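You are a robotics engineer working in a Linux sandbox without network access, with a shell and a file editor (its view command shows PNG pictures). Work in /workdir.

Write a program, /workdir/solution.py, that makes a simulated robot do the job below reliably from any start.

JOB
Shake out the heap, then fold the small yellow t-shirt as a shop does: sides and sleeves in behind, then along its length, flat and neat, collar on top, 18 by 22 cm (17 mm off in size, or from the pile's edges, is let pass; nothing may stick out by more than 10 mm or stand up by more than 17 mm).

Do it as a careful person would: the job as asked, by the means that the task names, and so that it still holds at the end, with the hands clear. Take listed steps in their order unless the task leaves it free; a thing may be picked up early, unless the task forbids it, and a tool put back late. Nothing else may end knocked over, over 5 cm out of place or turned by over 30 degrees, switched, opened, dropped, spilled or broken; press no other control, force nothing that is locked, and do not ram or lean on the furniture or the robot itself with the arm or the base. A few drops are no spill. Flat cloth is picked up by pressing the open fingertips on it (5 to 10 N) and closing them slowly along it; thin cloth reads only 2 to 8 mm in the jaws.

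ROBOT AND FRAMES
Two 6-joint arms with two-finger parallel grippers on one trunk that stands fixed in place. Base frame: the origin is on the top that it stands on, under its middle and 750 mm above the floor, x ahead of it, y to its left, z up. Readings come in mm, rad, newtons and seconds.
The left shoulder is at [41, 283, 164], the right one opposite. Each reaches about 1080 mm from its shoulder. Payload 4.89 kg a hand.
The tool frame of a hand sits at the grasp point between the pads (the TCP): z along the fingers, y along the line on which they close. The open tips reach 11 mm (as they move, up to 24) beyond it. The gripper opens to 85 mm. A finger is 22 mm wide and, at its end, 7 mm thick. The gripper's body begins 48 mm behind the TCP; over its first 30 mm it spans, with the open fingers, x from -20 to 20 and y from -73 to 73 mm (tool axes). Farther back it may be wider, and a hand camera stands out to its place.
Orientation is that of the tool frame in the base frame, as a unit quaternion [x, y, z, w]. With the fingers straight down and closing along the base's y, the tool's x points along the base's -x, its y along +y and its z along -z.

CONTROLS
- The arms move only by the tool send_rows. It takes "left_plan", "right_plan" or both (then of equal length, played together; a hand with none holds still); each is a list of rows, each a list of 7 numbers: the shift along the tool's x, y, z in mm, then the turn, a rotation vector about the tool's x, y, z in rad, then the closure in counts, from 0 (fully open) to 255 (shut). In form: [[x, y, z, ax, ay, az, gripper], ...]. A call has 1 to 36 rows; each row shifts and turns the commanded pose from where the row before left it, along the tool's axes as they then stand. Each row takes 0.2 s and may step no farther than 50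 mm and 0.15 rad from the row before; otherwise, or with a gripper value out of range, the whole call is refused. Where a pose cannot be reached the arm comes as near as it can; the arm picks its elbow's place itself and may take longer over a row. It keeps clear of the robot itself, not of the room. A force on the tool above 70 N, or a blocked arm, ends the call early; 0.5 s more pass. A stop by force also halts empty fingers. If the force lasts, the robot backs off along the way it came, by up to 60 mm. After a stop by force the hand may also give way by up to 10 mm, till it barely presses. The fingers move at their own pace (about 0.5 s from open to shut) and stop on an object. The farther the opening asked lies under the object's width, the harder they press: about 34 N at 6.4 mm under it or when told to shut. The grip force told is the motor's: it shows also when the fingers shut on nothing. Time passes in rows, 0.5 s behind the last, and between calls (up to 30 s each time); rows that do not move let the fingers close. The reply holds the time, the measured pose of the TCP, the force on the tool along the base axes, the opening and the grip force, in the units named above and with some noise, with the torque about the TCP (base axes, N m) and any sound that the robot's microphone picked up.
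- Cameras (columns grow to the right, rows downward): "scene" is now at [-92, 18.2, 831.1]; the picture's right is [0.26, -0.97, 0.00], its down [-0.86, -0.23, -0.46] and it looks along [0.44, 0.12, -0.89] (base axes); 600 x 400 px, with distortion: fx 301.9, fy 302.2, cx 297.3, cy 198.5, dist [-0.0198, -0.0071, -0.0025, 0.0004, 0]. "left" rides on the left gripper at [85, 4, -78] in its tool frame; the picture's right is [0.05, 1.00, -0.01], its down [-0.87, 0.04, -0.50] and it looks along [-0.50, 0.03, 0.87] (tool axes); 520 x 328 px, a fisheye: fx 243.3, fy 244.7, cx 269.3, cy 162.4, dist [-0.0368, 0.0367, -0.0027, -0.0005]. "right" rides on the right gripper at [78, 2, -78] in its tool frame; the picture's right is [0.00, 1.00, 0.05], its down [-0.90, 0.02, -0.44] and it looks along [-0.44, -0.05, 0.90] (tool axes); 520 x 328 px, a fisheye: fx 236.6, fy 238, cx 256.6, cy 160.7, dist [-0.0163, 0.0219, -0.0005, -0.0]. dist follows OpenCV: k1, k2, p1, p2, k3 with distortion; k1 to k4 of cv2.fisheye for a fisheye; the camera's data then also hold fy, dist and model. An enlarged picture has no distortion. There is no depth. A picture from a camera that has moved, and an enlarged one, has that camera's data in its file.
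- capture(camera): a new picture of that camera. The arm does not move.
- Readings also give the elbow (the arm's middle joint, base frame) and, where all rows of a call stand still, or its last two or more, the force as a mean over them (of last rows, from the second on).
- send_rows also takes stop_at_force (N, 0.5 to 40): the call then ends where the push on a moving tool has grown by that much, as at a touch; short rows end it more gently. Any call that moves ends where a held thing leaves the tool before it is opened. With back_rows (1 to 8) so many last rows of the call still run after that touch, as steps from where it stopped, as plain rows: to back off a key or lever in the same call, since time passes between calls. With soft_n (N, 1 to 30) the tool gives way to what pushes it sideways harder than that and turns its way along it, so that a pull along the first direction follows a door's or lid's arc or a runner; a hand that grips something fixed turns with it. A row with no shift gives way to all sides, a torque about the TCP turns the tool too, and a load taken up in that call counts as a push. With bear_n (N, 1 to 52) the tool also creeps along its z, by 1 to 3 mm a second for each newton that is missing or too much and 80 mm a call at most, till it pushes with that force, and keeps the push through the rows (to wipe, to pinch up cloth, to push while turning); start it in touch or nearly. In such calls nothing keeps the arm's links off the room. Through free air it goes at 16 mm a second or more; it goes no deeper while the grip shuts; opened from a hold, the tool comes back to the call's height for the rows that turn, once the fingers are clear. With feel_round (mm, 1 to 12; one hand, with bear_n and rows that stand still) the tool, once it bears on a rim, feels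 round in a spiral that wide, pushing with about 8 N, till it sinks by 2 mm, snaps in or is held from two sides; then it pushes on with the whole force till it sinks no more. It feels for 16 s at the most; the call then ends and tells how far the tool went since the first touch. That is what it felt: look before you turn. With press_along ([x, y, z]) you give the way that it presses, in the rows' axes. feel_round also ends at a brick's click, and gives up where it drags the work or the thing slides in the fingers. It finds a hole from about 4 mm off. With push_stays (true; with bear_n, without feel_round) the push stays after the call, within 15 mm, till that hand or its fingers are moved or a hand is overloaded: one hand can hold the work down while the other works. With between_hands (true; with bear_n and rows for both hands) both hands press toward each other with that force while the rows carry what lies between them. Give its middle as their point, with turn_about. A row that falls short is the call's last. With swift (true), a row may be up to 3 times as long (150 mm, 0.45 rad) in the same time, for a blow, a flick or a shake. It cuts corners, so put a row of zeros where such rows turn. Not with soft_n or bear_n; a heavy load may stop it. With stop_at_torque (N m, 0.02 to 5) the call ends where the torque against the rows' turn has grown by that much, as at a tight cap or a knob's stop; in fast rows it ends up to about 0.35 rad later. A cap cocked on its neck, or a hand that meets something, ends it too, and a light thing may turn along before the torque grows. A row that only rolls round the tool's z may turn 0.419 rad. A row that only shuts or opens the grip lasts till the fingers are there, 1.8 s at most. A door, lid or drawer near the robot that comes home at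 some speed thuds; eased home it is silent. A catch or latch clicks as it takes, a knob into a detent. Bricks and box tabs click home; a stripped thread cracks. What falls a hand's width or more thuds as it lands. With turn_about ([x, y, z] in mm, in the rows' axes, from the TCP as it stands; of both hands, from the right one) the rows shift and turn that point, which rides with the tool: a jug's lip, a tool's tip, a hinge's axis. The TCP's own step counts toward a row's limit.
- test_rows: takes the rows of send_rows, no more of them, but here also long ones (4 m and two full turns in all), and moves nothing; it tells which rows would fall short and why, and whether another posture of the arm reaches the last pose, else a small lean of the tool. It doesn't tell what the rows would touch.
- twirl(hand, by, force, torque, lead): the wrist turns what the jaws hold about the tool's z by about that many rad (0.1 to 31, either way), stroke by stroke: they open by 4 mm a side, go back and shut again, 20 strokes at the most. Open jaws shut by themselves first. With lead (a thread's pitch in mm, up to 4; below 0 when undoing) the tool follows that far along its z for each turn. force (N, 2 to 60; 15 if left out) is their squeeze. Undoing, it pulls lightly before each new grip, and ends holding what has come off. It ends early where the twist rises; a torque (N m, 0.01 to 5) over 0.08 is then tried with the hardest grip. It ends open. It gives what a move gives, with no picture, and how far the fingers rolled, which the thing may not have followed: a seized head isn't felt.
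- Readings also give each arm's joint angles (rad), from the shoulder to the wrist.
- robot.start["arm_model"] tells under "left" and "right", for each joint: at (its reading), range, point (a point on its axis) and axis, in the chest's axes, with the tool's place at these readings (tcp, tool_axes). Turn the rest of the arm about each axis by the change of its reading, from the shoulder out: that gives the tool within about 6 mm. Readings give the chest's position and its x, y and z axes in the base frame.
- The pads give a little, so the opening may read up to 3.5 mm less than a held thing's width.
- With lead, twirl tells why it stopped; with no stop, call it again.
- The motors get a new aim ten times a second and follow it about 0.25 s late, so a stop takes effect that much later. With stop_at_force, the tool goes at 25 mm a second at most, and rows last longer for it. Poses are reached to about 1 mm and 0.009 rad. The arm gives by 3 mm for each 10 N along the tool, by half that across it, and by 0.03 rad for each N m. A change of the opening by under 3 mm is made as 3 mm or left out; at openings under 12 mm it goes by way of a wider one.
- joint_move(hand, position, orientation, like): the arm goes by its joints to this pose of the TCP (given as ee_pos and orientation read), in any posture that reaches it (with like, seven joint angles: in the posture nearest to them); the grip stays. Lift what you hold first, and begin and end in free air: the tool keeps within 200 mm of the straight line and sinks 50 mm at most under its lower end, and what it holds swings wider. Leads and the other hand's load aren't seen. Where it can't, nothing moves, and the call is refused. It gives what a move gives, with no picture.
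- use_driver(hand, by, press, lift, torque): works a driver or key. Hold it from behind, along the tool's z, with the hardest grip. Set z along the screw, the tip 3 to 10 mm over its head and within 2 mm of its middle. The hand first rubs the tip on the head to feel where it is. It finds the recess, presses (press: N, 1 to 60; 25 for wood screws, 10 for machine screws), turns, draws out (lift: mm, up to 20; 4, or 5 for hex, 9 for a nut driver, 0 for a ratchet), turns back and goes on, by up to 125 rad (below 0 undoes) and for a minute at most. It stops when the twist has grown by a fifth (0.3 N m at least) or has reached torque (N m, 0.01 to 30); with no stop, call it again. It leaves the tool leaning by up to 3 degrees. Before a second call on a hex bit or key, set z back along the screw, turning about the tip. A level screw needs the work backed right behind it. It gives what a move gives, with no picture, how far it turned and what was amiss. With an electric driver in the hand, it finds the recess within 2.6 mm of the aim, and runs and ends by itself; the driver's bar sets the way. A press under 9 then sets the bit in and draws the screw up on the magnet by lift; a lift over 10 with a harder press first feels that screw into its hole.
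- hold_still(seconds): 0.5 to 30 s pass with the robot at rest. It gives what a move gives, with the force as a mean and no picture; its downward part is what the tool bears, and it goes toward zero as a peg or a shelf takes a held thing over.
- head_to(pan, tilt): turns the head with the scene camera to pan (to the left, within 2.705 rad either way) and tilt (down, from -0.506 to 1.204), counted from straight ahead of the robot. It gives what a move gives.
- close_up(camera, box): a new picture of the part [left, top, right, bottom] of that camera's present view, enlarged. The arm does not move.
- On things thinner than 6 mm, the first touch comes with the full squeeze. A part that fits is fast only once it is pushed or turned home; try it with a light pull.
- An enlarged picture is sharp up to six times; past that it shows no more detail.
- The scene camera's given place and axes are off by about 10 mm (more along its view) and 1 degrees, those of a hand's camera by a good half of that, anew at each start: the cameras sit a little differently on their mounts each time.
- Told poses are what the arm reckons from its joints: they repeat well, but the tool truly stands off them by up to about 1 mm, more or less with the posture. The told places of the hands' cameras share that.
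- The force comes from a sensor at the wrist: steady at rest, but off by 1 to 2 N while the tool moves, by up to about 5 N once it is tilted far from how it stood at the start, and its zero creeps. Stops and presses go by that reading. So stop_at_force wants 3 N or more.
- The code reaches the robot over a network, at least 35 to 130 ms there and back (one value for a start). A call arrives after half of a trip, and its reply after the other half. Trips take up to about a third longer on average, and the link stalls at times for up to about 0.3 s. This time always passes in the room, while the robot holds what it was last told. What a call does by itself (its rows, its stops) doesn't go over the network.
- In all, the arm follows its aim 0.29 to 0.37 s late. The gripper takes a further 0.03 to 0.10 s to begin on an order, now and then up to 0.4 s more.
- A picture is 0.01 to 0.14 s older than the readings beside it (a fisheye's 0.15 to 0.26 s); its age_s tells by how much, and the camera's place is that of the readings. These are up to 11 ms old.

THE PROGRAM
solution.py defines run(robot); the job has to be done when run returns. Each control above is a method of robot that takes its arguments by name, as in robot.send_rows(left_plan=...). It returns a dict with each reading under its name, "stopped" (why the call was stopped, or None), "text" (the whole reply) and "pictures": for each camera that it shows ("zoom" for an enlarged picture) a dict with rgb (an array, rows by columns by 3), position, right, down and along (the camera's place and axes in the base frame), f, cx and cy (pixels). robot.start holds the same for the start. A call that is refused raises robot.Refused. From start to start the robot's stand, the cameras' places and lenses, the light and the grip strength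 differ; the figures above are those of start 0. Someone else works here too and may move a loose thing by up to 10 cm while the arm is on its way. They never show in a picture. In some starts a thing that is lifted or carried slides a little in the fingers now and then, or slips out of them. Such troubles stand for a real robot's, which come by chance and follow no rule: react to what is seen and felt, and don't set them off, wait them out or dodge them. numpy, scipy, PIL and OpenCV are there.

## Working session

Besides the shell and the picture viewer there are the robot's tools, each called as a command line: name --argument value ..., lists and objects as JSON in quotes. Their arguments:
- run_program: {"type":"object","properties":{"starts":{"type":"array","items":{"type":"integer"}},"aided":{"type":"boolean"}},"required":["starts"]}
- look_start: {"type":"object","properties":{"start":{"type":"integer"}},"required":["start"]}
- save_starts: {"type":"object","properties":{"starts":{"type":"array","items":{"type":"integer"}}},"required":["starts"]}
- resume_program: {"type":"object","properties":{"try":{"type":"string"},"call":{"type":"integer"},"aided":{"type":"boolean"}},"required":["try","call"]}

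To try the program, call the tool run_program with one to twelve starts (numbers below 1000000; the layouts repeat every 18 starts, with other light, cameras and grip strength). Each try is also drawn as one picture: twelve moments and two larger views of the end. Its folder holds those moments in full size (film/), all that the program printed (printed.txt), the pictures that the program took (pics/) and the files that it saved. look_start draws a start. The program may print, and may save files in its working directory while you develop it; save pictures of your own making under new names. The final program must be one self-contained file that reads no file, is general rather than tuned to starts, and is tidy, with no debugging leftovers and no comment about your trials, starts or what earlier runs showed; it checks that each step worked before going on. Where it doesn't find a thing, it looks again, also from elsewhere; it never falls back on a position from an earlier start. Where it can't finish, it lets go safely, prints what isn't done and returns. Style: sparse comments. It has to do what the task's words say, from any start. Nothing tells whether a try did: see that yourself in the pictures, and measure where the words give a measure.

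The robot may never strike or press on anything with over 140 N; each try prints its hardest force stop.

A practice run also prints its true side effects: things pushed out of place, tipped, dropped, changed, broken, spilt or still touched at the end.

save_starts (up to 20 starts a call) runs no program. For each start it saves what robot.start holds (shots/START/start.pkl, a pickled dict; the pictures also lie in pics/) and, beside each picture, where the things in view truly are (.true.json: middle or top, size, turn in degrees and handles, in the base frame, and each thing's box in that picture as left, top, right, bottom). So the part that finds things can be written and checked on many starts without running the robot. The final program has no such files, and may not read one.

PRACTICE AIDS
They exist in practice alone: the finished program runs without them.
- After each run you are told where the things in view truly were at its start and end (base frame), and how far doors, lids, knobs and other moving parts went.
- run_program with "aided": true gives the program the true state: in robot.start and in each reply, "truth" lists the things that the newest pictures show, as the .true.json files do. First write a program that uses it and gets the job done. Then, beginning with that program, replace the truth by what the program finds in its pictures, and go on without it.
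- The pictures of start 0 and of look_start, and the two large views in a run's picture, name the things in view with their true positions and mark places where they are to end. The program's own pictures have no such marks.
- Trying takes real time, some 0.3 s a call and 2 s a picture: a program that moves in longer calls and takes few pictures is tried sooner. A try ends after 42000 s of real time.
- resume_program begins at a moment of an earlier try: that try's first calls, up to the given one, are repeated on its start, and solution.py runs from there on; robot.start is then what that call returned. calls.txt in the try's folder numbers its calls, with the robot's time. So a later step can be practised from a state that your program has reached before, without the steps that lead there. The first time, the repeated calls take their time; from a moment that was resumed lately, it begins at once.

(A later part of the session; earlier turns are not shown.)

```bash
cd /workdir && cat dev/b_shirt.py dev/c_bench.py
```

```text
# ---------------------------------------------------------------- the shirt's outline

# Half of the flat pattern in mm: across from the middle, and up from the hem.
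HALF = np.array([(152, 0), (153, 125), (154, 250), (190, 234), (241, 313), (130, 379), (51, 424)], float)
PATTERN = np.vstack([HALF, [(0, 409)], HALF[::-1] * (-1, 1), [(0, 0)]])
HEM, WAIST, ARMPIT, CUFF_LOW, CUFF_TOP, SHOULDER, NECK = range(7)
NAPE = 7
PATTERN_MIDDLE = np.array([0.0, 215.0])
PRINT_AT = np.array([0.0, 250.0])
STEP = 8.0


def vertex(part, side):
    return part if side > 0 else 2 * NAPE - part


def turned(points, angle):
    c, s = np.cos(angle), np.sin(angle)
    return points @ np.array([[c, s], [-s, c]])


def area_of(polygon):
    return cv2.contourArea(polygon.astype(np.float32), True)


def normals_of(ring, span=1):
    along = np.roll(ring, -span, 0) - np.roll(ring, span, 0)
    return along[:, ::-1] * (1, -1) / np.maximum(norm(along), 1e-9)[:, None]


def edge_weights():
    """Rows that mix the pattern's vertices into evenly spaced points of its edge."""
    run = np.r_[0, np.cumsum(norm(np.roll(PATTERN, -1, 0) - PATTERN))]
    marks = np.arange(STEP / 2, run[-1], STEP)
    return np.stack([np.interp(marks, run, np.r_[column, column[0]]) for column in np.eye(len(PATTERN))], 1)


def stiffness():
    """Inverse covariance of the vertices' shifts: the body warps smoothly, the sleeves more freely."""
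    apart = norm(PATTERN[:, None] - PATTERN)
    cuff = (np.abs(PATTERN[:, 0]) > 170).astype(float)
    spread = (30 ** 2 * np.exp(-(apart / 450) ** 2) + 7 ** 2 * np.exp(-(apart / 130) ** 2)
              + 14 ** 2 * np.outer(cuff, cuff) * (apart < 150) + np.diag(4 ** 2 + 9 ** 2 * cuff))
    return np.kron(np.linalg.inv(spread), np.eye(2))


EDGE = edge_weights()
STIFFNESS = stiffness()


class Sight:
    """The shirt as it lies in one picture."""

    def __init__(self, grid, rgb, mask):
        self.grid, self.rgb, self.mask = grid, rgb, mask
        self.depth = grid.depth(mask)
        ring = ndimage.gaussian_filter1d(grid.outline(mask), 1.0, axis=0, mode="wrap")
        ring = spaced(ring if area_of(ring) > 0 else ring[::-1], STEP / 2)
        self.normals = normals_of(ring, 2)
        self.ring = ring + self.normals * grid.cell / 2
        self.middle = grid.xy[mask].mean(0)
        self.cover = mask.sum() * grid.cell ** 2 / area_of(PATTERN)
        patch = find_print(rgb, mask, 120 / grid.cell ** 2)
        self.print = grid.xy[patch].mean(0) if patch.any() else None

    def inside(self, points):
        return self.grid.sample(self.depth, points)

    def nearest(self, point, depth):
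        """The closest place that lies so deep within the outline."""
        places = self.grid.xy[np.abs(self.depth - min(depth, self.depth.max())) < 0.6 * self.grid.cell]
        return places[norm(places - point).argmin()]

    def creases(self):
        """Long straight stretches of the outline, as (point, inward normal)."""
        found = []
        for angle in np.radians(np.arange(0, 360, 2)):
            out = heading(angle)
            reach = self.ring @ out
            on = (reach > reach.max() - 22) & (self.normals @ out > 0.9)
            if on.sum() * STEP / 2 > 90:
                level = np.median(reach[on])
                found.append((np.exp(-((reach[on] - level) / 6) ** 2).sum(), angle, level))
        kept = []
        for _, angle, level in sorted(found, reverse=True):
            if all(abs(wrap(angle - other)) > 0.4 for other, _ in kept):
                kept.append((angle, level))
        return [(heading(angle) * (level + 3), -heading(angle)) for angle, level in kept[:4]]


def mirrored(points, vectors, crease):
    """Folds what lies beyond the crease back over it."""
    if crease is None:
        return points, vectors, np.zeros(points.shape[:-1], bool)
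    origin, inward = crease
    depth = (points - origin) @ inward
    over = depth < 0
    return (points - 2 * (depth * over)[..., None] * inward,
            vectors - 2 * ((vectors @ inward) * over)[..., None] * inward, over)


class Fit:
    """The pattern, flat or folded once, bent to match an outline."""

    def __init__(self, sight, place, angle, crease):
        self.sight, self.angle, self.crease = sight, angle, crease
        self.rigid = turned(PATTERN - PATTERN_MIDDLE, angle) + place
        self.flat = self.rigid.copy()
        ring, normals = sight.ring[::2], sight.normals[::2]
        on_crease = np.zeros(len(ring), bool)
        if crease is not None:
            on_crease = ((ring - crease[0]) @ crease[1] < 16) & (normals @ crease[1] < -0.75)
        seen = np.hstack([ring, 22 * normals])
        for slack in (30, 22, 16, 12, 10):
            self.bend(seen[~on_crease], slack)
        points, outward, _ = self.edge()
        marks = np.hstack([points, 22 * outward])
        misses = cKDTree(marks).query(seen)[0]
        polygon = self.flat.astype(np.float32)
        for i in np.flatnonzero(on_crease):
            misses[i] = min(misses[i], 4 + max(0, -cv2.pointPolygonTest(polygon, tuple(ring[i]), True)))
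        shift = (self.flat - self.rigid).ravel()
        self.matched = cKDTree(seen).query(marks)[0] < 14
        self.misfit = (STEP * (1 - np.exp(-(misses / 15) ** 2)).sum()
                       + STEP * np.clip((-sight.inside(points) - 4) / 12, 0, 2).sum() + 4 * shift @ STIFFNESS @ shift)
        if sight.print is not None:
            expected = mirrored(turned(PRINT_AT - PATTERN_MIDDLE, angle) + place, np.zeros(2), crease)[0]
            self.misfit += 3 * np.clip(norm(expected - sight.print) - 35, 0, 100)

    def edge(self):
        points = EDGE @ self.flat
        return mirrored(points, normals_of(points), self.crease)

    def bend(self, seen, slack):
        points, outward, _ = self.edge()
        apart, index = cKDTree(np.hstack([points, 22 * outward])).query(seen)
        errors = ((seen[:, :2] - points[index]) * outward[index]).sum(1)
        weights = np.exp(-(apart / (1.5 * slack)) ** 2)
        depth = self.sight.inside(points)
        off = np.flatnonzero(depth < -3)
        index, errors = np.r_[index, off], np.r_[errors, depth[off]]
        weights = np.r_[weights, np.exp(-(depth[off] / (2.5 * slack)) ** 2)] / 8 ** 2
        J = (EDGE[index][:, :, None] * normals_of(EDGE @ self.flat)[index][:, None]).reshape(len(index), -1)
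        shift = (self.flat - self.rigid).ravel()
        step = np.linalg.solve((J.T * weights) @ J + STIFFNESS, (J.T * weights) @ errors - STIFFNESS @ shift)
        self.flat = self.flat + step.reshape(-1, 2)

    def unfolded(self, spot):
        """Where a spot near the pattern's edge would lie without the crease."""
        mix = EDGE[norm(EDGE @ PATTERN - spot).argmin()]
        return mix @ self.flat + turned(spot - mix @ PATTERN, self.angle)

    def point(self, spot):
        return mirrored(self.unfolded(spot), np.zeros(2), self.crease)[0]

    def face_up(self, spots):
        """Whether these spots lie in one sheet with the print that is seen."""
        if self.sight.print is None or self.crease is None:
            return self.sight.print is not None
        depths = (np.array([self.unfolded(spot) for spot in (*spots, PRINT_AT)]) - self.crease[0]) @ self.crease[1]
        return depths.min() > 25 or depths.max() < -25

    def shows(self, spot, radius):
        """The share of the pattern's edge round that spot which is seen in the outline."""
        return self.matched[norm(EDGE @ PATTERN - spot) < radius].mean()

    def single(self, spot):
        """Whether no other part of the shirt lies on or under that spot, a folded tip aside."""
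        if self.crease is None:
            return True
        point = self.unfolded(spot)
        twin = point - 2 * ((point - self.crease[0]) @ self.crease[1]) * self.crease[1]
        return norm(twin - point) < 50 or cv2.pointPolygonTest(self.flat.astype(np.float32), tuple(twin), True) < -22

    def overhang(self, spots):
        """How far the other sheet reaches over the line between these spots, to hang on it when they are lifted."""
        if self.crease is None:
            return 0.0
        depths = (np.array([self.unfolded(spot) for spot in spots]) - self.crease[0]) @ self.crease[1]
        if depths.min() < -25 and depths.max() > 25:
            return 0.0
        a, b = map(self.point, spots)
        points, _, over = self.edge()
        outward = perp(unit(b - a)) * np.sign(perp(b - a) @ (a - self.sight.middle))
        return ((points[over == (depths.sum() > 0)] - a) @ outward).max(initial=0.0)


def rough_poses(sight, crease, count=6):
    """Promising (place, angle) of the pattern, by sliding its edge over the outline unfolded at the crease."""
    cell, bins, span, pad = 8.0, 24, 34, 36
    steps = np.arange(-span - pad, span + pad + 1) * cell
    places = sight.middle + np.stack(np.meshgrid(steps, steps, indexing="ij"), -1)
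    usable = np.ones(len(sight.ring), bool)
    if crease is not None:
        usable = ((sight.ring - crease[0]) @ crease[1] > 16) | (sight.normals @ crease[1] > -0.75)
    folded = mirrored(places, places, crease)[0]
    apart, index = cKDTree(sight.ring[usable]).query(folded, distance_upper_bound=50)
    facing = mirrored(places, np.vstack([sight.normals[usable], (0, 0)])[index], crease)[1]
    outside = np.clip((-sight.inside(folded) - 12) / 25, 0, 1.5)
    maps = [(np.exp(-(apart / 16) ** 2) * np.maximum(facing @ heading(2 * np.pi * b / bins), 0) ** 4
             - outside).astype(np.float32) for b in range(bins)]
    edge = (EDGE @ PATTERN - PATTERN_MIDDLE)[::2]
    angles = np.radians(np.arange(0, 360, 6))
    scores = np.zeros((len(angles), 2 * span + 1, 2 * span + 1), np.float32)
    for score, angle in zip(scores, angles):
        points = turned(edge, angle)
        outward = normals_of(points)
        which = np.round(np.arctan2(outward[:, 1], outward[:, 0]) * bins / (2 * np.pi)).astype(int) % bins
        for (i, j), b in zip(np.round(points / cell).astype(int) + pad, which):
            score += maps[b][i:i + 2 * span + 1, j:j + 2 * span + 1]
    scores -= 100 * mirrored(places, places, crease)[2][pad:-pad, pad:-pad]
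    peaks = np.argwhere(scores == ndimage.maximum_filter(scores, (5, 9, 9), mode=("wrap", "nearest", "nearest")))
    peaks = peaks[np.argsort(-scores[tuple(peaks.T)])[:count]]
    return [(places[i + pad, j + pad], angles[a]) for a, i, j in peaks]


def best_fit(sight, creases):
    fits = [Fit(sight, place, angle, crease) for crease in creases for place, angle in rough_poses(sight, crease)]
    return min(fits, key=lambda fit: fit.misfit + 40 * (fit.crease is not None))


# ---------------------------------------------------------------- the work place

HEAD_TILT = 1.0
TRAVEL = 380.0
TOUCH = 6.0
PRESS = 7.5
HELD = 1.2
WELL_HELD = 1.85
PAT_HEIGHT = 8.0


class Grip:
    """A pinch that ends at `spot`; the open fingers stand `offset` from it, tilted about their closing line."""

    def __init__(self, spot, yaw, opening=40.0, offset=None, lean=(0.0, 0.0), tilt=0.0):
        self.spot, self.yaw, self.opening, self.lean, self.tilt = np.asarray(spot, float), yaw, opening, lean, tilt
        self.offset = 5 * heading(yaw) if offset is None else offset

    @classmethod
    def at_edge(cls, edge, outward, bite, slant=0.0):
        """The inner finger stays put `bite` within the edge while the outer one sweeps the edge up to it."""
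        opening = bite + 9
        return cls(edge - bite * outward, angle_of(perp(outward)), opening, outward * (opening / 2 - 2), -slant * outward)

    def facing(self, yaw, tilt):
        return Grip(self.spot, yaw, self.opening, self.offset, self.lean, tilt)

    def shut(self, z):
        return pose(self.spot, z + 11 * abs(np.sin(self.tilt)), self.yaw, self.lean + self.tilt * heading(self.yaw))

    def way(self, table):
        low = 1.5 + norm(self.lean) * self.opening / 2
        return [moved(self.shut(table), self.offset, up, self.opening, seconds) for up, seconds in ((120, 0), (20, 0), (low, 0.3))]


def retreat(now, opening=28.0):
    """Opens, draws back along the fingers and rises."""
    back, up = -unit(now[LEAN]) * np.sin(norm(now[LEAN])), np.cos(norm(now[LEAN]))
    loose = moved(now, 3 * back, 4 + abs(back @ perp(heading(now[YAW]))) * opening / 2, opening, 0.3)
    clear = moved(loose, 45 * back, 45 * up, seconds=0.3)
    return [loose, moved(loose, 4 * back, 4 * up, seconds=0.3), clear, moved(clear, up=70)]


def with_retreat(ways):
    return {h: way + retreat(way[-1])[2:] for h, way in ways.items()}


def either_way(grips):
    """The ways to deal the grips out to the hands."""
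    return [dict(zip(hands, grips)) for hands in (HANDS, HANDS[::-1])]


class Bench:
    """The table, the camera over it, and the basic things that the hands do there."""

    def __init__(self, robot):
        self.robot = robot
        self.rig = Rig(robot)
        self.grid = Grid(2.0, (-120.0, 860.0), (-600.0, 600.0))
        self.correction = np.zeros(6)
        self.z = 0.0
        self.last_alarm = np.zeros(2)
        self.camera = self.tone = self.top = self.brink = self.clear = self.free = None
        self.rest = {h: pose((410, SIDE[h] * 190), 340, -SIDE[h] * 0.8, opening=36) for h in HANDS}
        self.aside = {h: pose((420, SIDE[h] * 430), 340, -SIDE[h] * 0.8, opening=36) for h in HANDS}

    def corrected(self, pic, correction=None):
        correction = self.correction if correction is None else correction
        turn = Rot.from_rotvec(correction[:3])
        axes = {name: turn.apply(pic[name]) for name in ("right", "down", "along")}
        return {**pic, **axes, "position": pic["position"] + correction[3:]}

    def overview(self):
        self.camera = self.corrected(self.robot.capture(camera="scene")["pictures"]["scene"])
        return self.camera

    def enlarged(self, points, margin):
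        reply = self.robot.close_up(camera="scene", box=box_round(self.camera, points, margin))
        note_truth(reply)  #D
        return self.corrected(reply["pictures"]["zoom"])

    def map_table(self, pic):
        polygon, self.tone = find_table(pic, self.z)
        self.top = self.grid.fill(polygon)
        self.brink = self.grid.depth(self.top)
        xy = self.grid.xy
        clear = norm(xy) > 60
        free = self.top & ~((xy[..., 0] < 90) & (np.abs(xy[..., 1]) < 35))
        for h, arm in self.rig.arm.items():
            clear &= np.abs(xy - arm.base[:2]).max(-1) > 100
            _, middles, radii = arm.posture(self.rest[h][None])
            for middle, radius in zip(middles[0], radii):
                gain = (pic["position"][2] - self.z) / max(pic["position"][2] - middle[2], 1)
                if gain < 2:
                    shadow = pic["position"] + gain * (middle - pic["position"])
                    free &= norm(xy - shadow[:2]) > gain * radius
        self.clear, self.free = self.grid.depth(clear), self.grid.depth(free & clear)

    def on_table(self, spot):
        return self.grid.sample(self.brink, spot) > 12

    def survey(self):
        """Finds the table, its height by touch, and the camera's true place from the fingertips."""
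        self.robot.head_to(pan=0.0, tilt=HEAD_TILT)
        self.rig.go({h: [moved(self.rest[h], opening=0)] for h in HANDS}, TRAVEL)
        first = self.overview()
        self.map_table(first)
        marks, heights, tried = [], [], []
        for _ in range(3):
            for lift, wish in ((140, (170, 150)), (45, (500, 260))):
                marks += self.show_fingertips(lift, wish, tried)
            heights += self.touch_table()
            self.park(opening=0)
            lowest = sorted(heights)[:2]
            if len(marks) >= 3 and len(lowest) == 2 and lowest[1] - lowest[0] < 2.5:
                break
        if not heights:
            raise Setback("the table's top was not felt")
        self.z = float(np.mean([z for z in heights if z < min(heights) + 2.5]))

        def errors(c, used):
            seen = [(project(self.corrected(pic, c), tip) - pixel) * norm(tip - pic["position"]) / pic["f"]
                    for pic, tip, pixel in used]
            return np.concatenate([c[:3] / 0.02, c[3:] / 12, *seen])

        subsets = [used for count in range(max(len(marks) - 2, 0), len(marks) + 1)
                   for used in itertools.combinations(marks, count)]
        fits = [least_squares(errors, np.zeros(6), x_scale=[0.01] * 3 + [10] * 3, args=(used,)) for used in subsets]
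        self.correction = min(fits, key=lambda fit: fit.cost - 5 * len(fit.fun)).x
        log("survey", heights, np.round(self.correction, 4).tolist(), errors(self.correction, marks)[6:])  #D
        self.map_table(self.corrected(first))

    def show_fingertips(self, lift, wish, tried):
        pic = self.overview()
        cloth = find_cloth(self.grid.view(pic, self.z), self.tone, self.top)
        clear = np.minimum(self.free, -self.grid.depth(cloth) - (70 if lift < 100 else 0))
        eye = pic["position"]
        backs = self.grid.xy[::10, ::10][clear[::10, ::10] > 40]
        spots = backs + (eye[:2] - backs) * lift / eye[2]
        ways = {}
        for h in HANDS:
            for spot in spots[np.argsort(norm(spots - np.multiply(wish, (1, SIDE[h]))))][:200]:
                toward = unit(eye[:2] - spot)
                shown = pose(spot, lift, angle_of(-toward), 0.45 * toward)
                way = [moved(shown, up=160 - lift), shown]
                if all(norm(spot - old) > 30 for old in tried) and self.rig.room({**ways, h: way}) > 10:
                    ways[h] = way
                    tried.append(spot)
                    break
        if ways:
            self.rig.go(ways, TRAVEL)
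        marks = []
        for h in ways:
            tcp = np.array(self.rig.reading[h + "_ee_pos"])
            turn = Rot.from_quat(self.rig.reading[h + "_orientation"])
            tip = tcp + turn.apply(TIP * UP)
            zoom = self.enlarged(tip, 34)
            offset, match = fingertip_offset(zoom, tcp, turn)
            log("tip", h, tip, offset, match)  #D
            if match > 0.52:
                marks.append((zoom, tip, project(zoom, tip) + offset))
        return marks

    def touch_table(self):
        rig, heights = self.rig, []
        for h in HANDS:
            if rig.pose[h][2] < 100:
                rig.go({h: [pose(rig.pose[h], 20, rig.pose[h][YAW])]})
                if rig.go({h: [moved(rig.pose[h], up=-45)]}, 12, ramp=0, stop_at_force=4) and rig.pose[h][2] < 15:
                    heights.append(float(rig.pose[h][2]))
        return heights

    def park(self, first=None, opening=36.0):
        """Brings the hands, after the ways `first`, to where they hide nothing."""
        rig = self.rig
        if first is None:
            if all(norm(rig.pose[h][:3] - self.rest[h][:3]) < 5 for h in HANDS):
                return
            first = {h: [moved(p, up=max(self.z + 130 - p[2], 0))] for h, p in rig.pose.items()}
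        start = {h: first[h][-1] for h in HANDS}
        rest = {h: moved(self.rest[h], opening=opening) for h in HANDS}
        options = [{h: [rest[h]] for h in HANDS}]
        options += [{h: [self.aside[h]] * 2 + [rest[h]], OTHER[h]: [start[OTHER[h]]] + [rest[OTHER[h]]] * 2} for h in HANDS]
        options += [{h: [moved(start[h], (ahead, SIDE[h] * 90), 90), rest[h]] for h in HANDS} for ahead in (0, 90)]
        ways = max(options, key=lambda ways: min(rig.room(ways, start), 3))
        if rig.room(ways, start) < 3: log("PARK ROOM", rig.room(ways, start))  #D
        rig.go({h: first[h] + ways[h] for h in HANDS}, TRAVEL)

    def look(self, thickness=3.0):
        """Parks the hands and finds the shirt; if it isn't seen, looks again with the arms swung aside."""
        self.park()
        for _ in range(2):
            rough = find_cloth(self.grid.view(self.overview(), self.z), self.tone, self.top)
            if rough.sum() * self.grid.cell ** 2 > 6000:
                ring = self.grid.outline(rough)
                pic = self.enlarged(np.column_stack([ring, np.full(len(ring), self.z)]), 10)
                rgb = self.grid.view(pic, self.z + thickness)
                mask = find_cloth(rgb, self.tone, self.top)
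                if mask.sum() > 0.8 * rough.sum():
                    keep(self, pic)  #D
                    return Sight(self.grid, rgb, mask)
            self.rig.go({h: [self.aside[h]] for h in HANDS}, TRAVEL)
        raise Setback("the shirt is not in sight")

    def with_idle(self, ways):
        """Sends a hand that has no way of its own aside."""
        count = len(next(iter(ways.values())))
        return {h: ways.get(h, [self.aside[h]] * count) for h in HANDS}

    def share_out(self, deals, then, tilts=(0.0,)):
        """Picks a deal and gives each grip a turn and a tilt, so that the way `then(hand, grips)` can follow."""
        rig, best = self.rig, (0.0, None, None)
        for given in deals:
            hands, choices = list(given), []
            for h, grip in given.items():
                bearing = rig.arm[h].bearing(grip.spot)
                twist = wrap(grip.yaw - bearing, np.pi)
                choices.append([])
                for turn, tilt in itertools.product((twist, twist - np.copysign(np.pi, twist)), tilts):
                    g = grip.facing(bearing + turn, tilt)
                    after = then(h, {**given, h: g})
                    keys = [self.rest[h]] + g.way(self.z)[::2] + after
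                    room, *spheres = rig.hull(h, keys + retreat(keys[-1])[2:] * bool(keys[-1][2] < 100))
                    effort = 0.03 * abs(g.yaw - self.rest[h][YAW]) + norm(g.spot - self.rest[h][:2]) / 10000 + tilt ** 2
                    if room > 0:
                        choices[-1].append((room, effort + 0.3 * abs(tilt), spheres, g, after))
                if not choices[-1]:
                    break
            for chosen in itertools.product(*choices):
                rooms, efforts, hulls, held, ways = zip(*chosen)
                if 2 + min(*rooms, 20) / 20 - sum(efforts) <= best[0]:
                    continue
                idle = OTHER[hands[0]]
                other = hulls[1] if len(hulls) == 2 else rig.arm[idle].posture(self.aside[idle][None])[1:]
                room = min(*rooms, gap(*hulls[0], *other))
                ease = 2 + min(room, 20) / 20 - sum(efforts)
                if room > 0 and ease > best[0]:
                    best = (ease, dict(zip(hands, held)), dict(zip(hands, ways)))
        return best

    def check_unmoved(self, sight):
        rgb = self.grid.view(self.overview(), self.z + 3)
        bright = rgb[..., 0] > 0.6 * np.median(sight.rgb[sight.mask, 0])
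        yellow = opened((yellowness(rgb) > self.tone + 0.2) & bright & self.top, 2)
        astray = (yellow & (sight.depth < -8) & (sight.depth > -130)).sum() * self.grid.cell ** 2
        log("astray", astray)  #D
        if astray > 600 and norm(sight.middle - self.last_alarm) > 5:
            self.last_alarm = sight.middle
            raise Setback("the shirt has been moved")

    def pinch(self, held, sight, by_touch=False):
        rig = self.rig
        rig.go(self.with_idle({h: g.way(self.z)[:1] for h, g in held.items()}), TRAVEL)
        self.check_unmoved(sight)
        if by_touch:
            rig.go({h: [moved(g.way(self.z)[1], up=15)] for h, g in held.items()}, TRAVEL)
            rig.go({h: g.way(self.z)[2:] for h, g in held.items()}, 25, ramp=0, stop_at_force=TOUCH)
        else:
            rig.go({h: g.way(self.z)[1:] for h, g in held.items()}, TRAVEL)
        status("down")  #D
        shut = [0, 0, 0, 0.2, 0.4, 0.6, 0.8, 1]
        stopped = rig.play({h: [moved(rig.pose[h], -s * g.offset, opening=(1 - s) * g.opening) for s in shut]
                            for h, g in held.items()}, bear_n=PRESS)
        status("pinched")  #D
        if stopped:
            raise Setback(stopped)
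        self.check_hold(held, WELL_HELD)

    def check_hold(self, hands, least=HELD):
        for h in hands:
            if self.rig.width(h) < least:
                raise Setback(f"the {h} hand holds no cloth")

    def let_go(self, hands, opening=28.0):
        now = self.rig.pose
        self.park({h: retreat(now[h], opening) if h in hands else [now[h]] * 4 for h in HANDS})

    def pat(self, spots, yaw, opening):
        """Presses the fingertips down on each spot."""
        def way(hand, held):
            return [pose(spot, self.z + up, held[hand].yaw, held[hand].shut(0)[LEAN], opening, 0.25)
                    for spot in spots for up in (55, PAT_HEIGHT, PAT_HEIGHT, 55)]

        _, held, ways = self.share_out(either_way([Grip(spots[0], yaw)]), way, (0.0, 0.2, -0.2))
        if not held:
            raise Setback("the shirt is out of reach")
        self.rig.go(self.with_idle({h: [moved(way[0], up=50)] for h, way in ways.items()}), TRAVEL)
        self.rig.go(ways)
        self.park()

    def look_down(self, middle, radius):
        """Three pictures by a hand's camera, taken side by side over `middle`."""
        rig, options = self.rig, []
        for h, twist in itertools.product(HANDS, np.radians(np.arange(-165, 180, 15))):
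            yaw = rig.arm[h].bearing(middle) + twist
            way = [pose(middle + 53 * heading(yaw) + aside * perp(heading(yaw)), self.z + 310, yaw, -0.26 * heading(yaw), FULL_OPENING)
                   for aside in (-70, 0, 70)]
            if rig.room(self.with_idle({h: way})) > 10:
                options.append((abs(yaw - self.rest[h][YAW]) + norm(way[1][:2] - self.rest[h][:2]) / 300, h, way))
        if not options:
            raise Setback("no hand can look down on the shirt")
        _, h, way = min(options, key=lambda option: option[0])
        circle = np.array([at(middle + radius * heading(angle), self.z) for angle in np.linspace(0, 2 * np.pi, 32)])
        wide, pictures = None, []
        for stop in way:
            rig.go(self.with_idle({h: [stop, moved(stop, seconds=0.3)]}), TRAVEL)
            wide = wide or self.robot.capture(camera=h)["pictures"][h]
            box = box_round(wide, circle - (stop - way[0])[:3], 0)
            pictures.append(self.robot.close_up(camera=h, box=box)["pictures"]["zoom"])
        self.park()
        keep_relief(self, pictures, middle)  #D
        return pictures

    def make_room(self):
        """Steps each hand the way that leaves the arms most room."""
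        rig = self.rig
        for h in HANDS:
            steps = [moved(rig.pose[h], 50 * heading(angle), up) for up in (35, 4) for angle in np.radians(range(0, 360, 45))]
            with contextlib.suppress(Setback):
                rig.go({h: [max(steps, key=lambda step: rig.room({h: [step]}, {h: step}))]})

    def put_down(self):
        """Lowers whatever is still held onto the table, lets go and parks."""
        rig = self.rig
        holding = [h for h in HANDS if rig.pose[h][OPENING] < 1 and rig.width(h) >= HELD and rig.pose[h][2] > self.z + 95]
        if holding:
            with contextlib.suppress(Setback):
                rig.go({h: [moved(rig.pose[h], up=self.z + 90 - rig.pose[h][2])] for h in holding})
        for _ in range(4):
            try:
                return self.let_go(HANDS, 50.0)
            except Setback:
                log("STUCK", rig.reading["text"].replace("\n", "|"))  #D
                self.make_room()
```

```bash
cd /workdir && sed -n 1,330p dev/d_job.py
```

```text
# ---------------------------------------------------------------- folding

SIZE = np.array([180.0, 220.0])
WIDTH = 173.0  # from crease to crease; the rounded edges add to it
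THICKNESS = (3.0, 4.0, 5.0, 12.0)  # of the outline, after each fold
ACROSS, UPWARD = np.eye(2)


class Frame:
    """The shirt's own axes on the table: across from its middle line, and up from its hem."""

    def __init__(self, origin, axis):
        self.origin, self.axis = origin, unit(axis)
        self.across = -perp(self.axis)

    @classmethod
    def of(cls, vertices):
        def mean(part):
            return (vertices[vertex(part, 1)] + vertices[vertex(part, -1)]) / 2
        return cls(mean(HEM), mean(NECK) - mean(HEM))

    def to_table(self, points):
        points = np.asarray(points, float)
        return self.origin + points[..., :1] * self.across + points[..., 1:] * self.axis

    def to_shirt(self, points):
        return (points - self.origin) @ np.stack([self.across, self.axis], 1)

    def edge(self, sight, starts, way):
        """Where lines from the starts leave the outline for the last time, all in the shirt's axes."""
        points = np.asarray(starts, float)[:, None] + np.arange(400.0, 0, -1)[:, None] * way
        last = (sight.inside(self.to_table(points)) > 0).argmax(1)
        return points[np.arange(len(points)), last] + way / 2

    def side(self, sight, side, heights):
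        return self.edge(sight, np.outer(heights, UPWARD), side * ACROSS)[:, 0]

    def centred(self, heights, middles):
        slope, offset = np.polyfit(heights, middles, 1)
        return Frame(self.to_table((offset, 0)), self.axis + slope * self.across)


def texture(rgb):
    grey = np.log(rgb.astype(np.float32).sum(2) + 30)
    fine = cv2.GaussianBlur(grey, (0, 0), 0.8) - cv2.GaussianBlur(grey, (0, 0), 8)
    fine /= np.sqrt(cv2.GaussianBlur(fine * fine, (0, 0), 10) + 1e-5)
    return np.clip(128 + 45 * fine, 0, 255).astype(np.uint8)


class Packet:
    """The folded shirt, measured in three pictures taken side by side from above."""

    RADIUS = 170.0

    def __init__(self, pictures, sight, axis, table):
        bounds = [(c - self.RADIUS, c + self.RADIUS) for c in sight.middle]
        grid, level = Grid(1.0, *bounds), table + 14
        rgb = cv2.GaussianBlur(grid.view(pictures[1], level), (0, 0), 0.7)
        rough = grid.depth(grid.fill(cv2.convexHull(sight.ring.astype(np.float32))[:, 0]))
        labels = np.select([rough > 18, rough > 0, rough > -20], [cv2.GC_FGD, cv2.GC_PR_FGD, cv2.GC_PR_BGD], cv2.GC_BGD)
        labels = cv2.grabCut(rgb, labels.astype(np.uint8), None, None, None, 4, cv2.GC_INIT_WITH_MASK)[0]
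        self.sight = Sight(grid, rgb, ndimage.binary_fill_holes(main_blob(opened(labels & 1, 2), rough > 0)))
        self.measure_outline(axis)
        self.measure_top(pictures, Grid(0.5, *bounds), level)

    def measure_outline(self, axis):
        """`size` spans the sides' usual edges, `bounds` all of the cloth, and `jut` is the most by which it passes an edge."""
        middle, _, degrees = cv2.minAreaRect(self.sight.ring.astype(np.float32))
        self.frame = Frame(np.array(middle), turned(axis, wrap(np.radians(degrees) - angle_of(axis), np.pi / 2)))
        self.bounds = np.ptp(self.frame.to_shirt(self.sight.ring), axis=0)
        edges = np.zeros((2, 2))
        for i, j in itertools.product((0, 1), (0, 1)):
            way = np.eye(2)[i] * (1, -1)[j]
            starts = np.outer(np.linspace(-0.42, 0.42, 40), perp(way) * self.bounds)
            edges[i, j] = np.median(self.frame.edge(self.sight, starts, way) @ way)
        self.size, self.jut = edges.sum(1), (self.bounds[:, None] / 2 - edges).max()
        self.edges = edges  #D

    def measure_top(self, pictures, fine, level):
        """`rise` is how far the highest place stands over the usual top, and `peaks` are the high places."""
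        eye, mask = pictures[1]["position"], self.sight.mask
        matcher = cv2.DISOpticalFlow_create(cv2.DISOPTICAL_FLOW_PRESET_MEDIUM)
        matcher.setFinestScale(0)
        matcher.setPatchSize(16)
        matcher.setPatchStride(4)
        views, heights = [texture(fine.view(pic, level)) for pic in pictures], []
        for k in (0, 2):
            flow = -fine.cell * matcher.calc(views[1], views[k], None)[::2, ::2, ::-1]
            base = (eye - pictures[k]["position"])[:2]
            share = flow @ base / (base @ base)
            height = (eye[2] - level) * share / (1 + share)
            heights.append(height - np.median(height[mask]))
        agreed = np.minimum(np.mean(heights, 0), np.min(heights, 0) + 2)
        relief = np.where(self.sight.depth > 7, ndimage.median_filter(agreed, 5), -30)
        self.rise = relief.max()
        self.peaks = self.sight.grid.xy[(relief == ndimage.maximum_filter(relief, 31)) & (relief > 7)]
        self.peaks = [p for i, p in enumerate(self.peaks) if not (norm(self.peaks[:i] - p) < 15).any()]
        self.relief = relief  #D

    def __str__(self):
        return (f"the folded shirt measures {self.size[0]:.0f} by {self.size[1]:.0f} mm; "
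                f"cloth sticks out by {self.jut:.0f} mm and stands up by {self.rise:.0f} mm at most")

    def flaws(self, margin=0.0):
        """What keeps it from passing with so many mm to spare."""
        checks = {"its size is off": np.abs([self.size - SIZE, self.bounds - SIZE]).max() + margin > 17,
                  "cloth sticks out": self.jut + margin > 10,
                  "cloth stands up": self.rise + margin > 17,
                  "its front is not on top": not find_print(self.sight.rgb[::2, ::2], self.sight.mask[::2, ::2], 0).any()}
        return [flaw for flaw, found in checks.items() if found]


def arc(start, line, outward, table, style, lean, steps):
    """The way of a hand that folds what it holds over the line through `line`."""
    rise, bend, layers = style
    radius = (start[:2] - line) @ outward
    turn = 2 * wrap(angle_of(perp(outward)) - start[YAW], np.pi)
    end = table + layers + 9 * np.sin(lean) + 11 * np.sin(norm(start[LEAN]))
    way = []
    for share in np.arange(1, steps + 1) / steps:
        gone = (2 * radius - bend) * (1 - np.cos(np.pi * share)) / 2
        z = start[2] + share * (end - start[2]) + rise * radius * np.sin(np.pi * share)
        way.append(pose(start[:2] - gone * outward, z, start[YAW] + share * turn,
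                        start[LEAN] + share * lean * outward, seconds=2.0 / steps))
    return way


# The arc's height as a share of its radius, the cloth that the bend takes up, and the height to let go at.
SIDE_FOLD = (0.8, 7.0, 9.0)
LENGTH_FOLD = (0.75, 8.0, 12.0)
LEANS = (0.7, 0.4, 0.1)
TILTS = (0.0, 0.2, -0.2, 0.4, -0.4, 0.6, -0.6)
DEEPER = (0.0, 5.0, -3.0, 9.0)
SIDE_HEIGHTS = np.arange(30.0, 361, 15)


class Folder:
    def __init__(self, bench):
        self.bench, self.rig = bench, bench.rig
        self.axis = None
        self.tries = 0

    def plan(self, grips, line, outward, style, ahead):
        """A plan made `ahead` is coarser, and keeps the steepest tilts in reserve."""
        steps, tilts = (2, TILTS[:5]) if ahead else (8, TILTS)
        z, best = self.bench.z, (0.0, None, None)
        for lean in LEANS:
            loss = 1.5 * (LEANS[0] - lean)
            if best[0] < 2.8 - loss:
                ease, held, ways = self.bench.share_out(
                    either_way(grips), lambda h, held: arc(held[h].shut(z + 2), line, outward, z, style, lean, steps), tilts)
                if held and max(ease - loss, 0.01) > best[0]:
                    best = (max(ease - loss, 0.01), held, ways)
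        return best

    def side_plan(self, frame, side, hem, cuff, deeper=0.0, ahead=False):
        outward = side * frame.across
        grips = [Grip.at_edge(frame.to_table(edge), outward, bite + deeper) for edge, bite in ((hem, 24), (cuff, 30))]
        return self.plan(grips, frame.origin + outward * (WIDTH / 2 - 3), outward, SIDE_FOLD, ahead)

    def length_plan(self, frame, shoulders, line, deeper=0.0, ahead=False):
        grips = [Grip.at_edge(edge, frame.axis, 28 + deeper, 0.08) for edge in frame.to_table(shoulders)]
        return self.plan(grips, frame.to_table((0, line)), frame.axis, LENGTH_FOLD, ahead)

    def ease(self, frame, side):
        """How freely the arms could go on folding a shirt that lay there with that side still open."""
        first = self.side_plan(frame, side, (HALF[HEM] + (4, 16)) * (side, 1), (HALF[CUFF_TOP] + (10, 0)) * (side, 1), ahead=True)[0]
        return first and min(first, self.length_plan(frame, [(68, 422), (-68, 422)], 216, ahead=True)[0])

    def carry_out(self, held, ways, sight, frame):
        self.axis = frame.axis
        self.tries += 1
        if not held:
            self.tries = len(DEEPER)
            raise Setback("the fold is out of reach")
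        show(sight, None, [g.spot for g in held.values()] + [w[-1][:2] for w in ways.values()], "fold %.1f %s" % (norm(ways["left"][-1][LEAN]), [g.tilt for g in held.values()]))  #D
        self.bench.pinch(held, sight)
        snap(self.bench)  #D
        self.rig.go(ways, 170)
        status("folded")  #D
        snap(self.bench)  #D
        self.bench.check_hold(held)
        self.bench.let_go(held)
        self.tries = 0

    def half_folded(self, fit, slack):
        """The frame and the open side of a shirt that lies flat on its front with one side folded in, else None."""
        if fit is None or fit.crease is None or fit.sight.print is not None:
            return None
        sight, frame = fit.sight, Frame.of(fit.flat)
        if abs(fit.crease[1] @ frame.across) < 0.98:
            return None
        side = np.sign(fit.crease[1] @ frame.across)
        frame = frame.centred(SIDE_HEIGHTS, frame.side(sight, -side, SIDE_HEIGHTS) + side * WIDTH / 2)
        crease = -side * frame.side(sight, -side, SIDE_HEIGHTS) - WIDTH / 2
        body = side * frame.side(sight, side, SIDE_HEIGHTS[SIDE_HEIGHTS < 200])
        hem = frame.edge(sight, [(side * x, 100) for x in range(-75, 130, 15)], -UPWARD)[:, 1]
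        reach, top = (frame.to_shirt(sight.ring) * (side, 1)).max(0)
        log("half", fit.misfit, "crease", crease.astype(int), "body", body.astype(int), "hem", hem.astype(int), reach, top)  #D
        collar = frame.to_shirt(fit.flat[[vertex(NECK, 1), vertex(NECK, -1)]])[:, 0].mean()
        errors = [np.abs(crease).max() / 11, abs(body.mean() - HALF[WAIST, 0] - 3) / 17, np.ptp(body) / 20, np.ptp(hem) / 24, abs(collar) / 14]
        log("errors", np.array(errors) * 10)  #D
        return (frame, side) if max(errors) < slack and reach - body[-1] > 60 else None

    def fold_side(self, sight, frame, side):
        ring = frame.to_shirt(sight.ring) * (side, 1)
        reach = ring[:, 0].max()
        cuff = (side * reach, ring[ring[:, 0] > reach - 25, 1].mean())
        width = frame.side(sight, side, [35])[0]
        corner, landing = frame.edge(sight, [(width - side * 18, 100), (side * 20, 100)], -UPWARD)[:, 1]
        hem = (frame.side(sight, side, [corner + 16])[0], corner + 16)
        _, held, ways = self.side_plan(frame, side, hem, cuff, DEEPER[self.tries])
        if held:
            h = min(held, key=lambda h: held[h].spot @ frame.axis)
            flush = np.clip(landing - corner + 2, 0, 12) * frame.axis
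            ways[h] = [moved(p, flush * (i + 1) / len(ways[h]), seconds=p[SECONDS]) for i, p in enumerate(ways[h])]
        self.carry_out(held, ways, sight, frame)

    def strip(self, sight, slack):
        """The frame of a shirt that has both sides folded in evenly, else None."""
        frame = Frame(sight.middle - 210 * self.axis, self.axis)
        for _ in range(2):
            sides = np.array([frame.side(sight, s, SIDE_HEIGHTS) for s in (1, -1)])
            frame = frame.centred(SIDE_HEIGHTS, sides.mean(0))
        hem = frame.edge(sight, [(x, 100) for x in range(-75, 76, 15)], -UPWARD)[:, 1]
        log("strip", *sides.astype(int), hem.astype(int))  #D
        if np.abs(np.abs(sides) - WIDTH / 2).max() < 11 * slack and np.ptp(hem) < 24 * slack and sight.print is None:
            return Frame(frame.to_table((0, np.median(hem))), frame.axis)
        return None

    def fold_length(self, sight, frame):
        top = frame.to_shirt(sight.ring)[:, 1].max()
        shoulders = frame.edge(sight, [(68, 250), (-68, 250)], UPWARD)
        log("top", top, shoulders)  #D
        _, held, ways = self.length_plan(frame, shoulders, top / 2, DEEPER[self.tries])
        self.carry_out(held, ways, sight, frame)

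    def pat_over(self, frame, rows, aside):
        spots = frame.to_table([(x * (-1) ** i, y) for i, y in enumerate(rows) for x in (-aside, aside)])
        self.bench.pat(spots, angle_of(frame.axis), 37)

    def flatten(self, sight):
        """Pats the packet down, all over and then where it still stands up, and measures it."""
        bench = self.bench
        self.pat_over(Frame(sight.middle, self.axis), np.linspace(-66, 90, 5), 44)
        for left in (2, 1, 0):
            sight = bench.look(THICKNESS[-1])
            packet = Packet(bench.look_down(sight.middle, Packet.RADIUS), sight, self.axis, bench.z)
            show_packet(packet)  #D
            if packet.rise < 10 or not left:
                return packet
            bench.pat(packet.peaks[:8], angle_of(self.axis), 8)


# ---------------------------------------------------------------- shaking out

HANG_AT = np.array([300.0, 0.0])
LONGEST = 540.0
DRAG = 30.0
UNKNOWN_BY_ONE = np.array([(-30, -40), (30, -40), (100, 300), (50, 460), (-50, 460), (-100, 300)], float)
BODY = PATTERN[np.abs(PATTERN[:, 0]) < 170]
INSET = 13.0
SPOTS = {"corner": (138, 15), "hem": (85, 18), "cuff": (224, 309), "shoulder": (123, 368), "yoke": (85, 389), "neck": (49, 409)}
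# Spots worth holding together, whether on the same side (1) or not (-1), and how good that is.
FOLD_LINE = ("hem", "yoke", 1)
PAIRS = {FOLD_LINE: 5.0, ("corner", "yoke", 1): 3.0, ("corner", "shoulder", 1): 2.7, ("corner", "neck", 1): 2.6,
         ("corner", "cuff", 1): 1.9, ("corner", "cuff", -1): 1.7, ("shoulder", "shoulder", -1): 1.6,
         ("cuff", "cuff", -1): 1.3, ("corner", "corner", -1): 1.2,
         ("corner", "neck", -1): 1.1, ("cuff", "neck", -1): 1.0}


def frees_hem(name):
    return name in PAIRS and name[0] not in ("hem", "corner")


class Hold:
    """Cloth carried by one or both hands, on a line that runs from the right hand to the left one."""

    def __init__(self, twist, span, angle=np.pi / 2):
        self.hands, self.twist, self.span, self.angle = list(twist), twist, span, angle

    @classmethod
    def of(cls, held, sight):
        spots = [held[h].spot for h in HANDS if h in held]
        line = spots[0] - spots[1] if len(spots) == 2 else perp(sight.middle - spots[0])
        angle = np.pi / 2 + wrap(angle_of(line) - np.pi / 2)
        twist = {h: np.pi * np.round((g.yaw - angle) / np.pi) for h, g in held.items()}
        return cls(twist, norm(line)) if len(spots) == 2 else cls(twist, 0.0, angle)

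    def ways(self, stages):
        """Stages are (middle, z, angle of the line, lean)."""
        return {h: [pose(middle + SIDE[h] * heading(angle) * self.span / 2, z, angle + self.twist[h], lean)
                    for middle, z, angle, lean in stages] for h in self.hands}


class Pick:
    """A way to pick the shirt up: grips, their `spots` in the pattern if known, and the lay that is to follow if fixed."""

    def __init__(self, worth, name, grips, spots=None, sign=0, lay=()):
        self.worth, self.name, self.grips, self.spots, self.sign, self.lay = worth, name, grips, spots, sign, lay


def hanging(points, spots):
    """Points of the pattern as (toward the first spot, down from the fingertips) when it is pinched up at two spots."""
    along, middle = unit(spots[0] - spots[1]), spots.mean(0)
    below = perp(along) * np.sign(perp(along) @ (PATTERN_MIDDLE - middle))
    return (points - middle) @ np.stack([along, below], 1) - (0, 12)


def hanging_shape(spots, span, pattern=PATTERN):
    if span == 0:
        return UNKNOWN_BY_ONE
    if spots is None:
        drop = np.clip(650 - 0.7 * span, 280, 440)
        points = np.array([(190, 0.6 * drop), (110, drop), (-110, drop), (-190, 0.6 * drop)])
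    else:
        points = hanging(pattern, spots)
        points[:, 1] = np.abs(points[:, 1])
    points = np.vstack([points, (span / 2 + INSET, -25), (-span / 2 - INSET, -25)])
    return cv2.convexHull(points.astype(np.float32))[:, 0].astype(float)


class Spreader:
    """Lifts the shirt by the best places in sight, shakes it and lays it out again."""

    def __init__(self, bench, folder):
        self.bench, self.rig, self.folder = bench, bench.rig, folder
        self.last_spots = []
```

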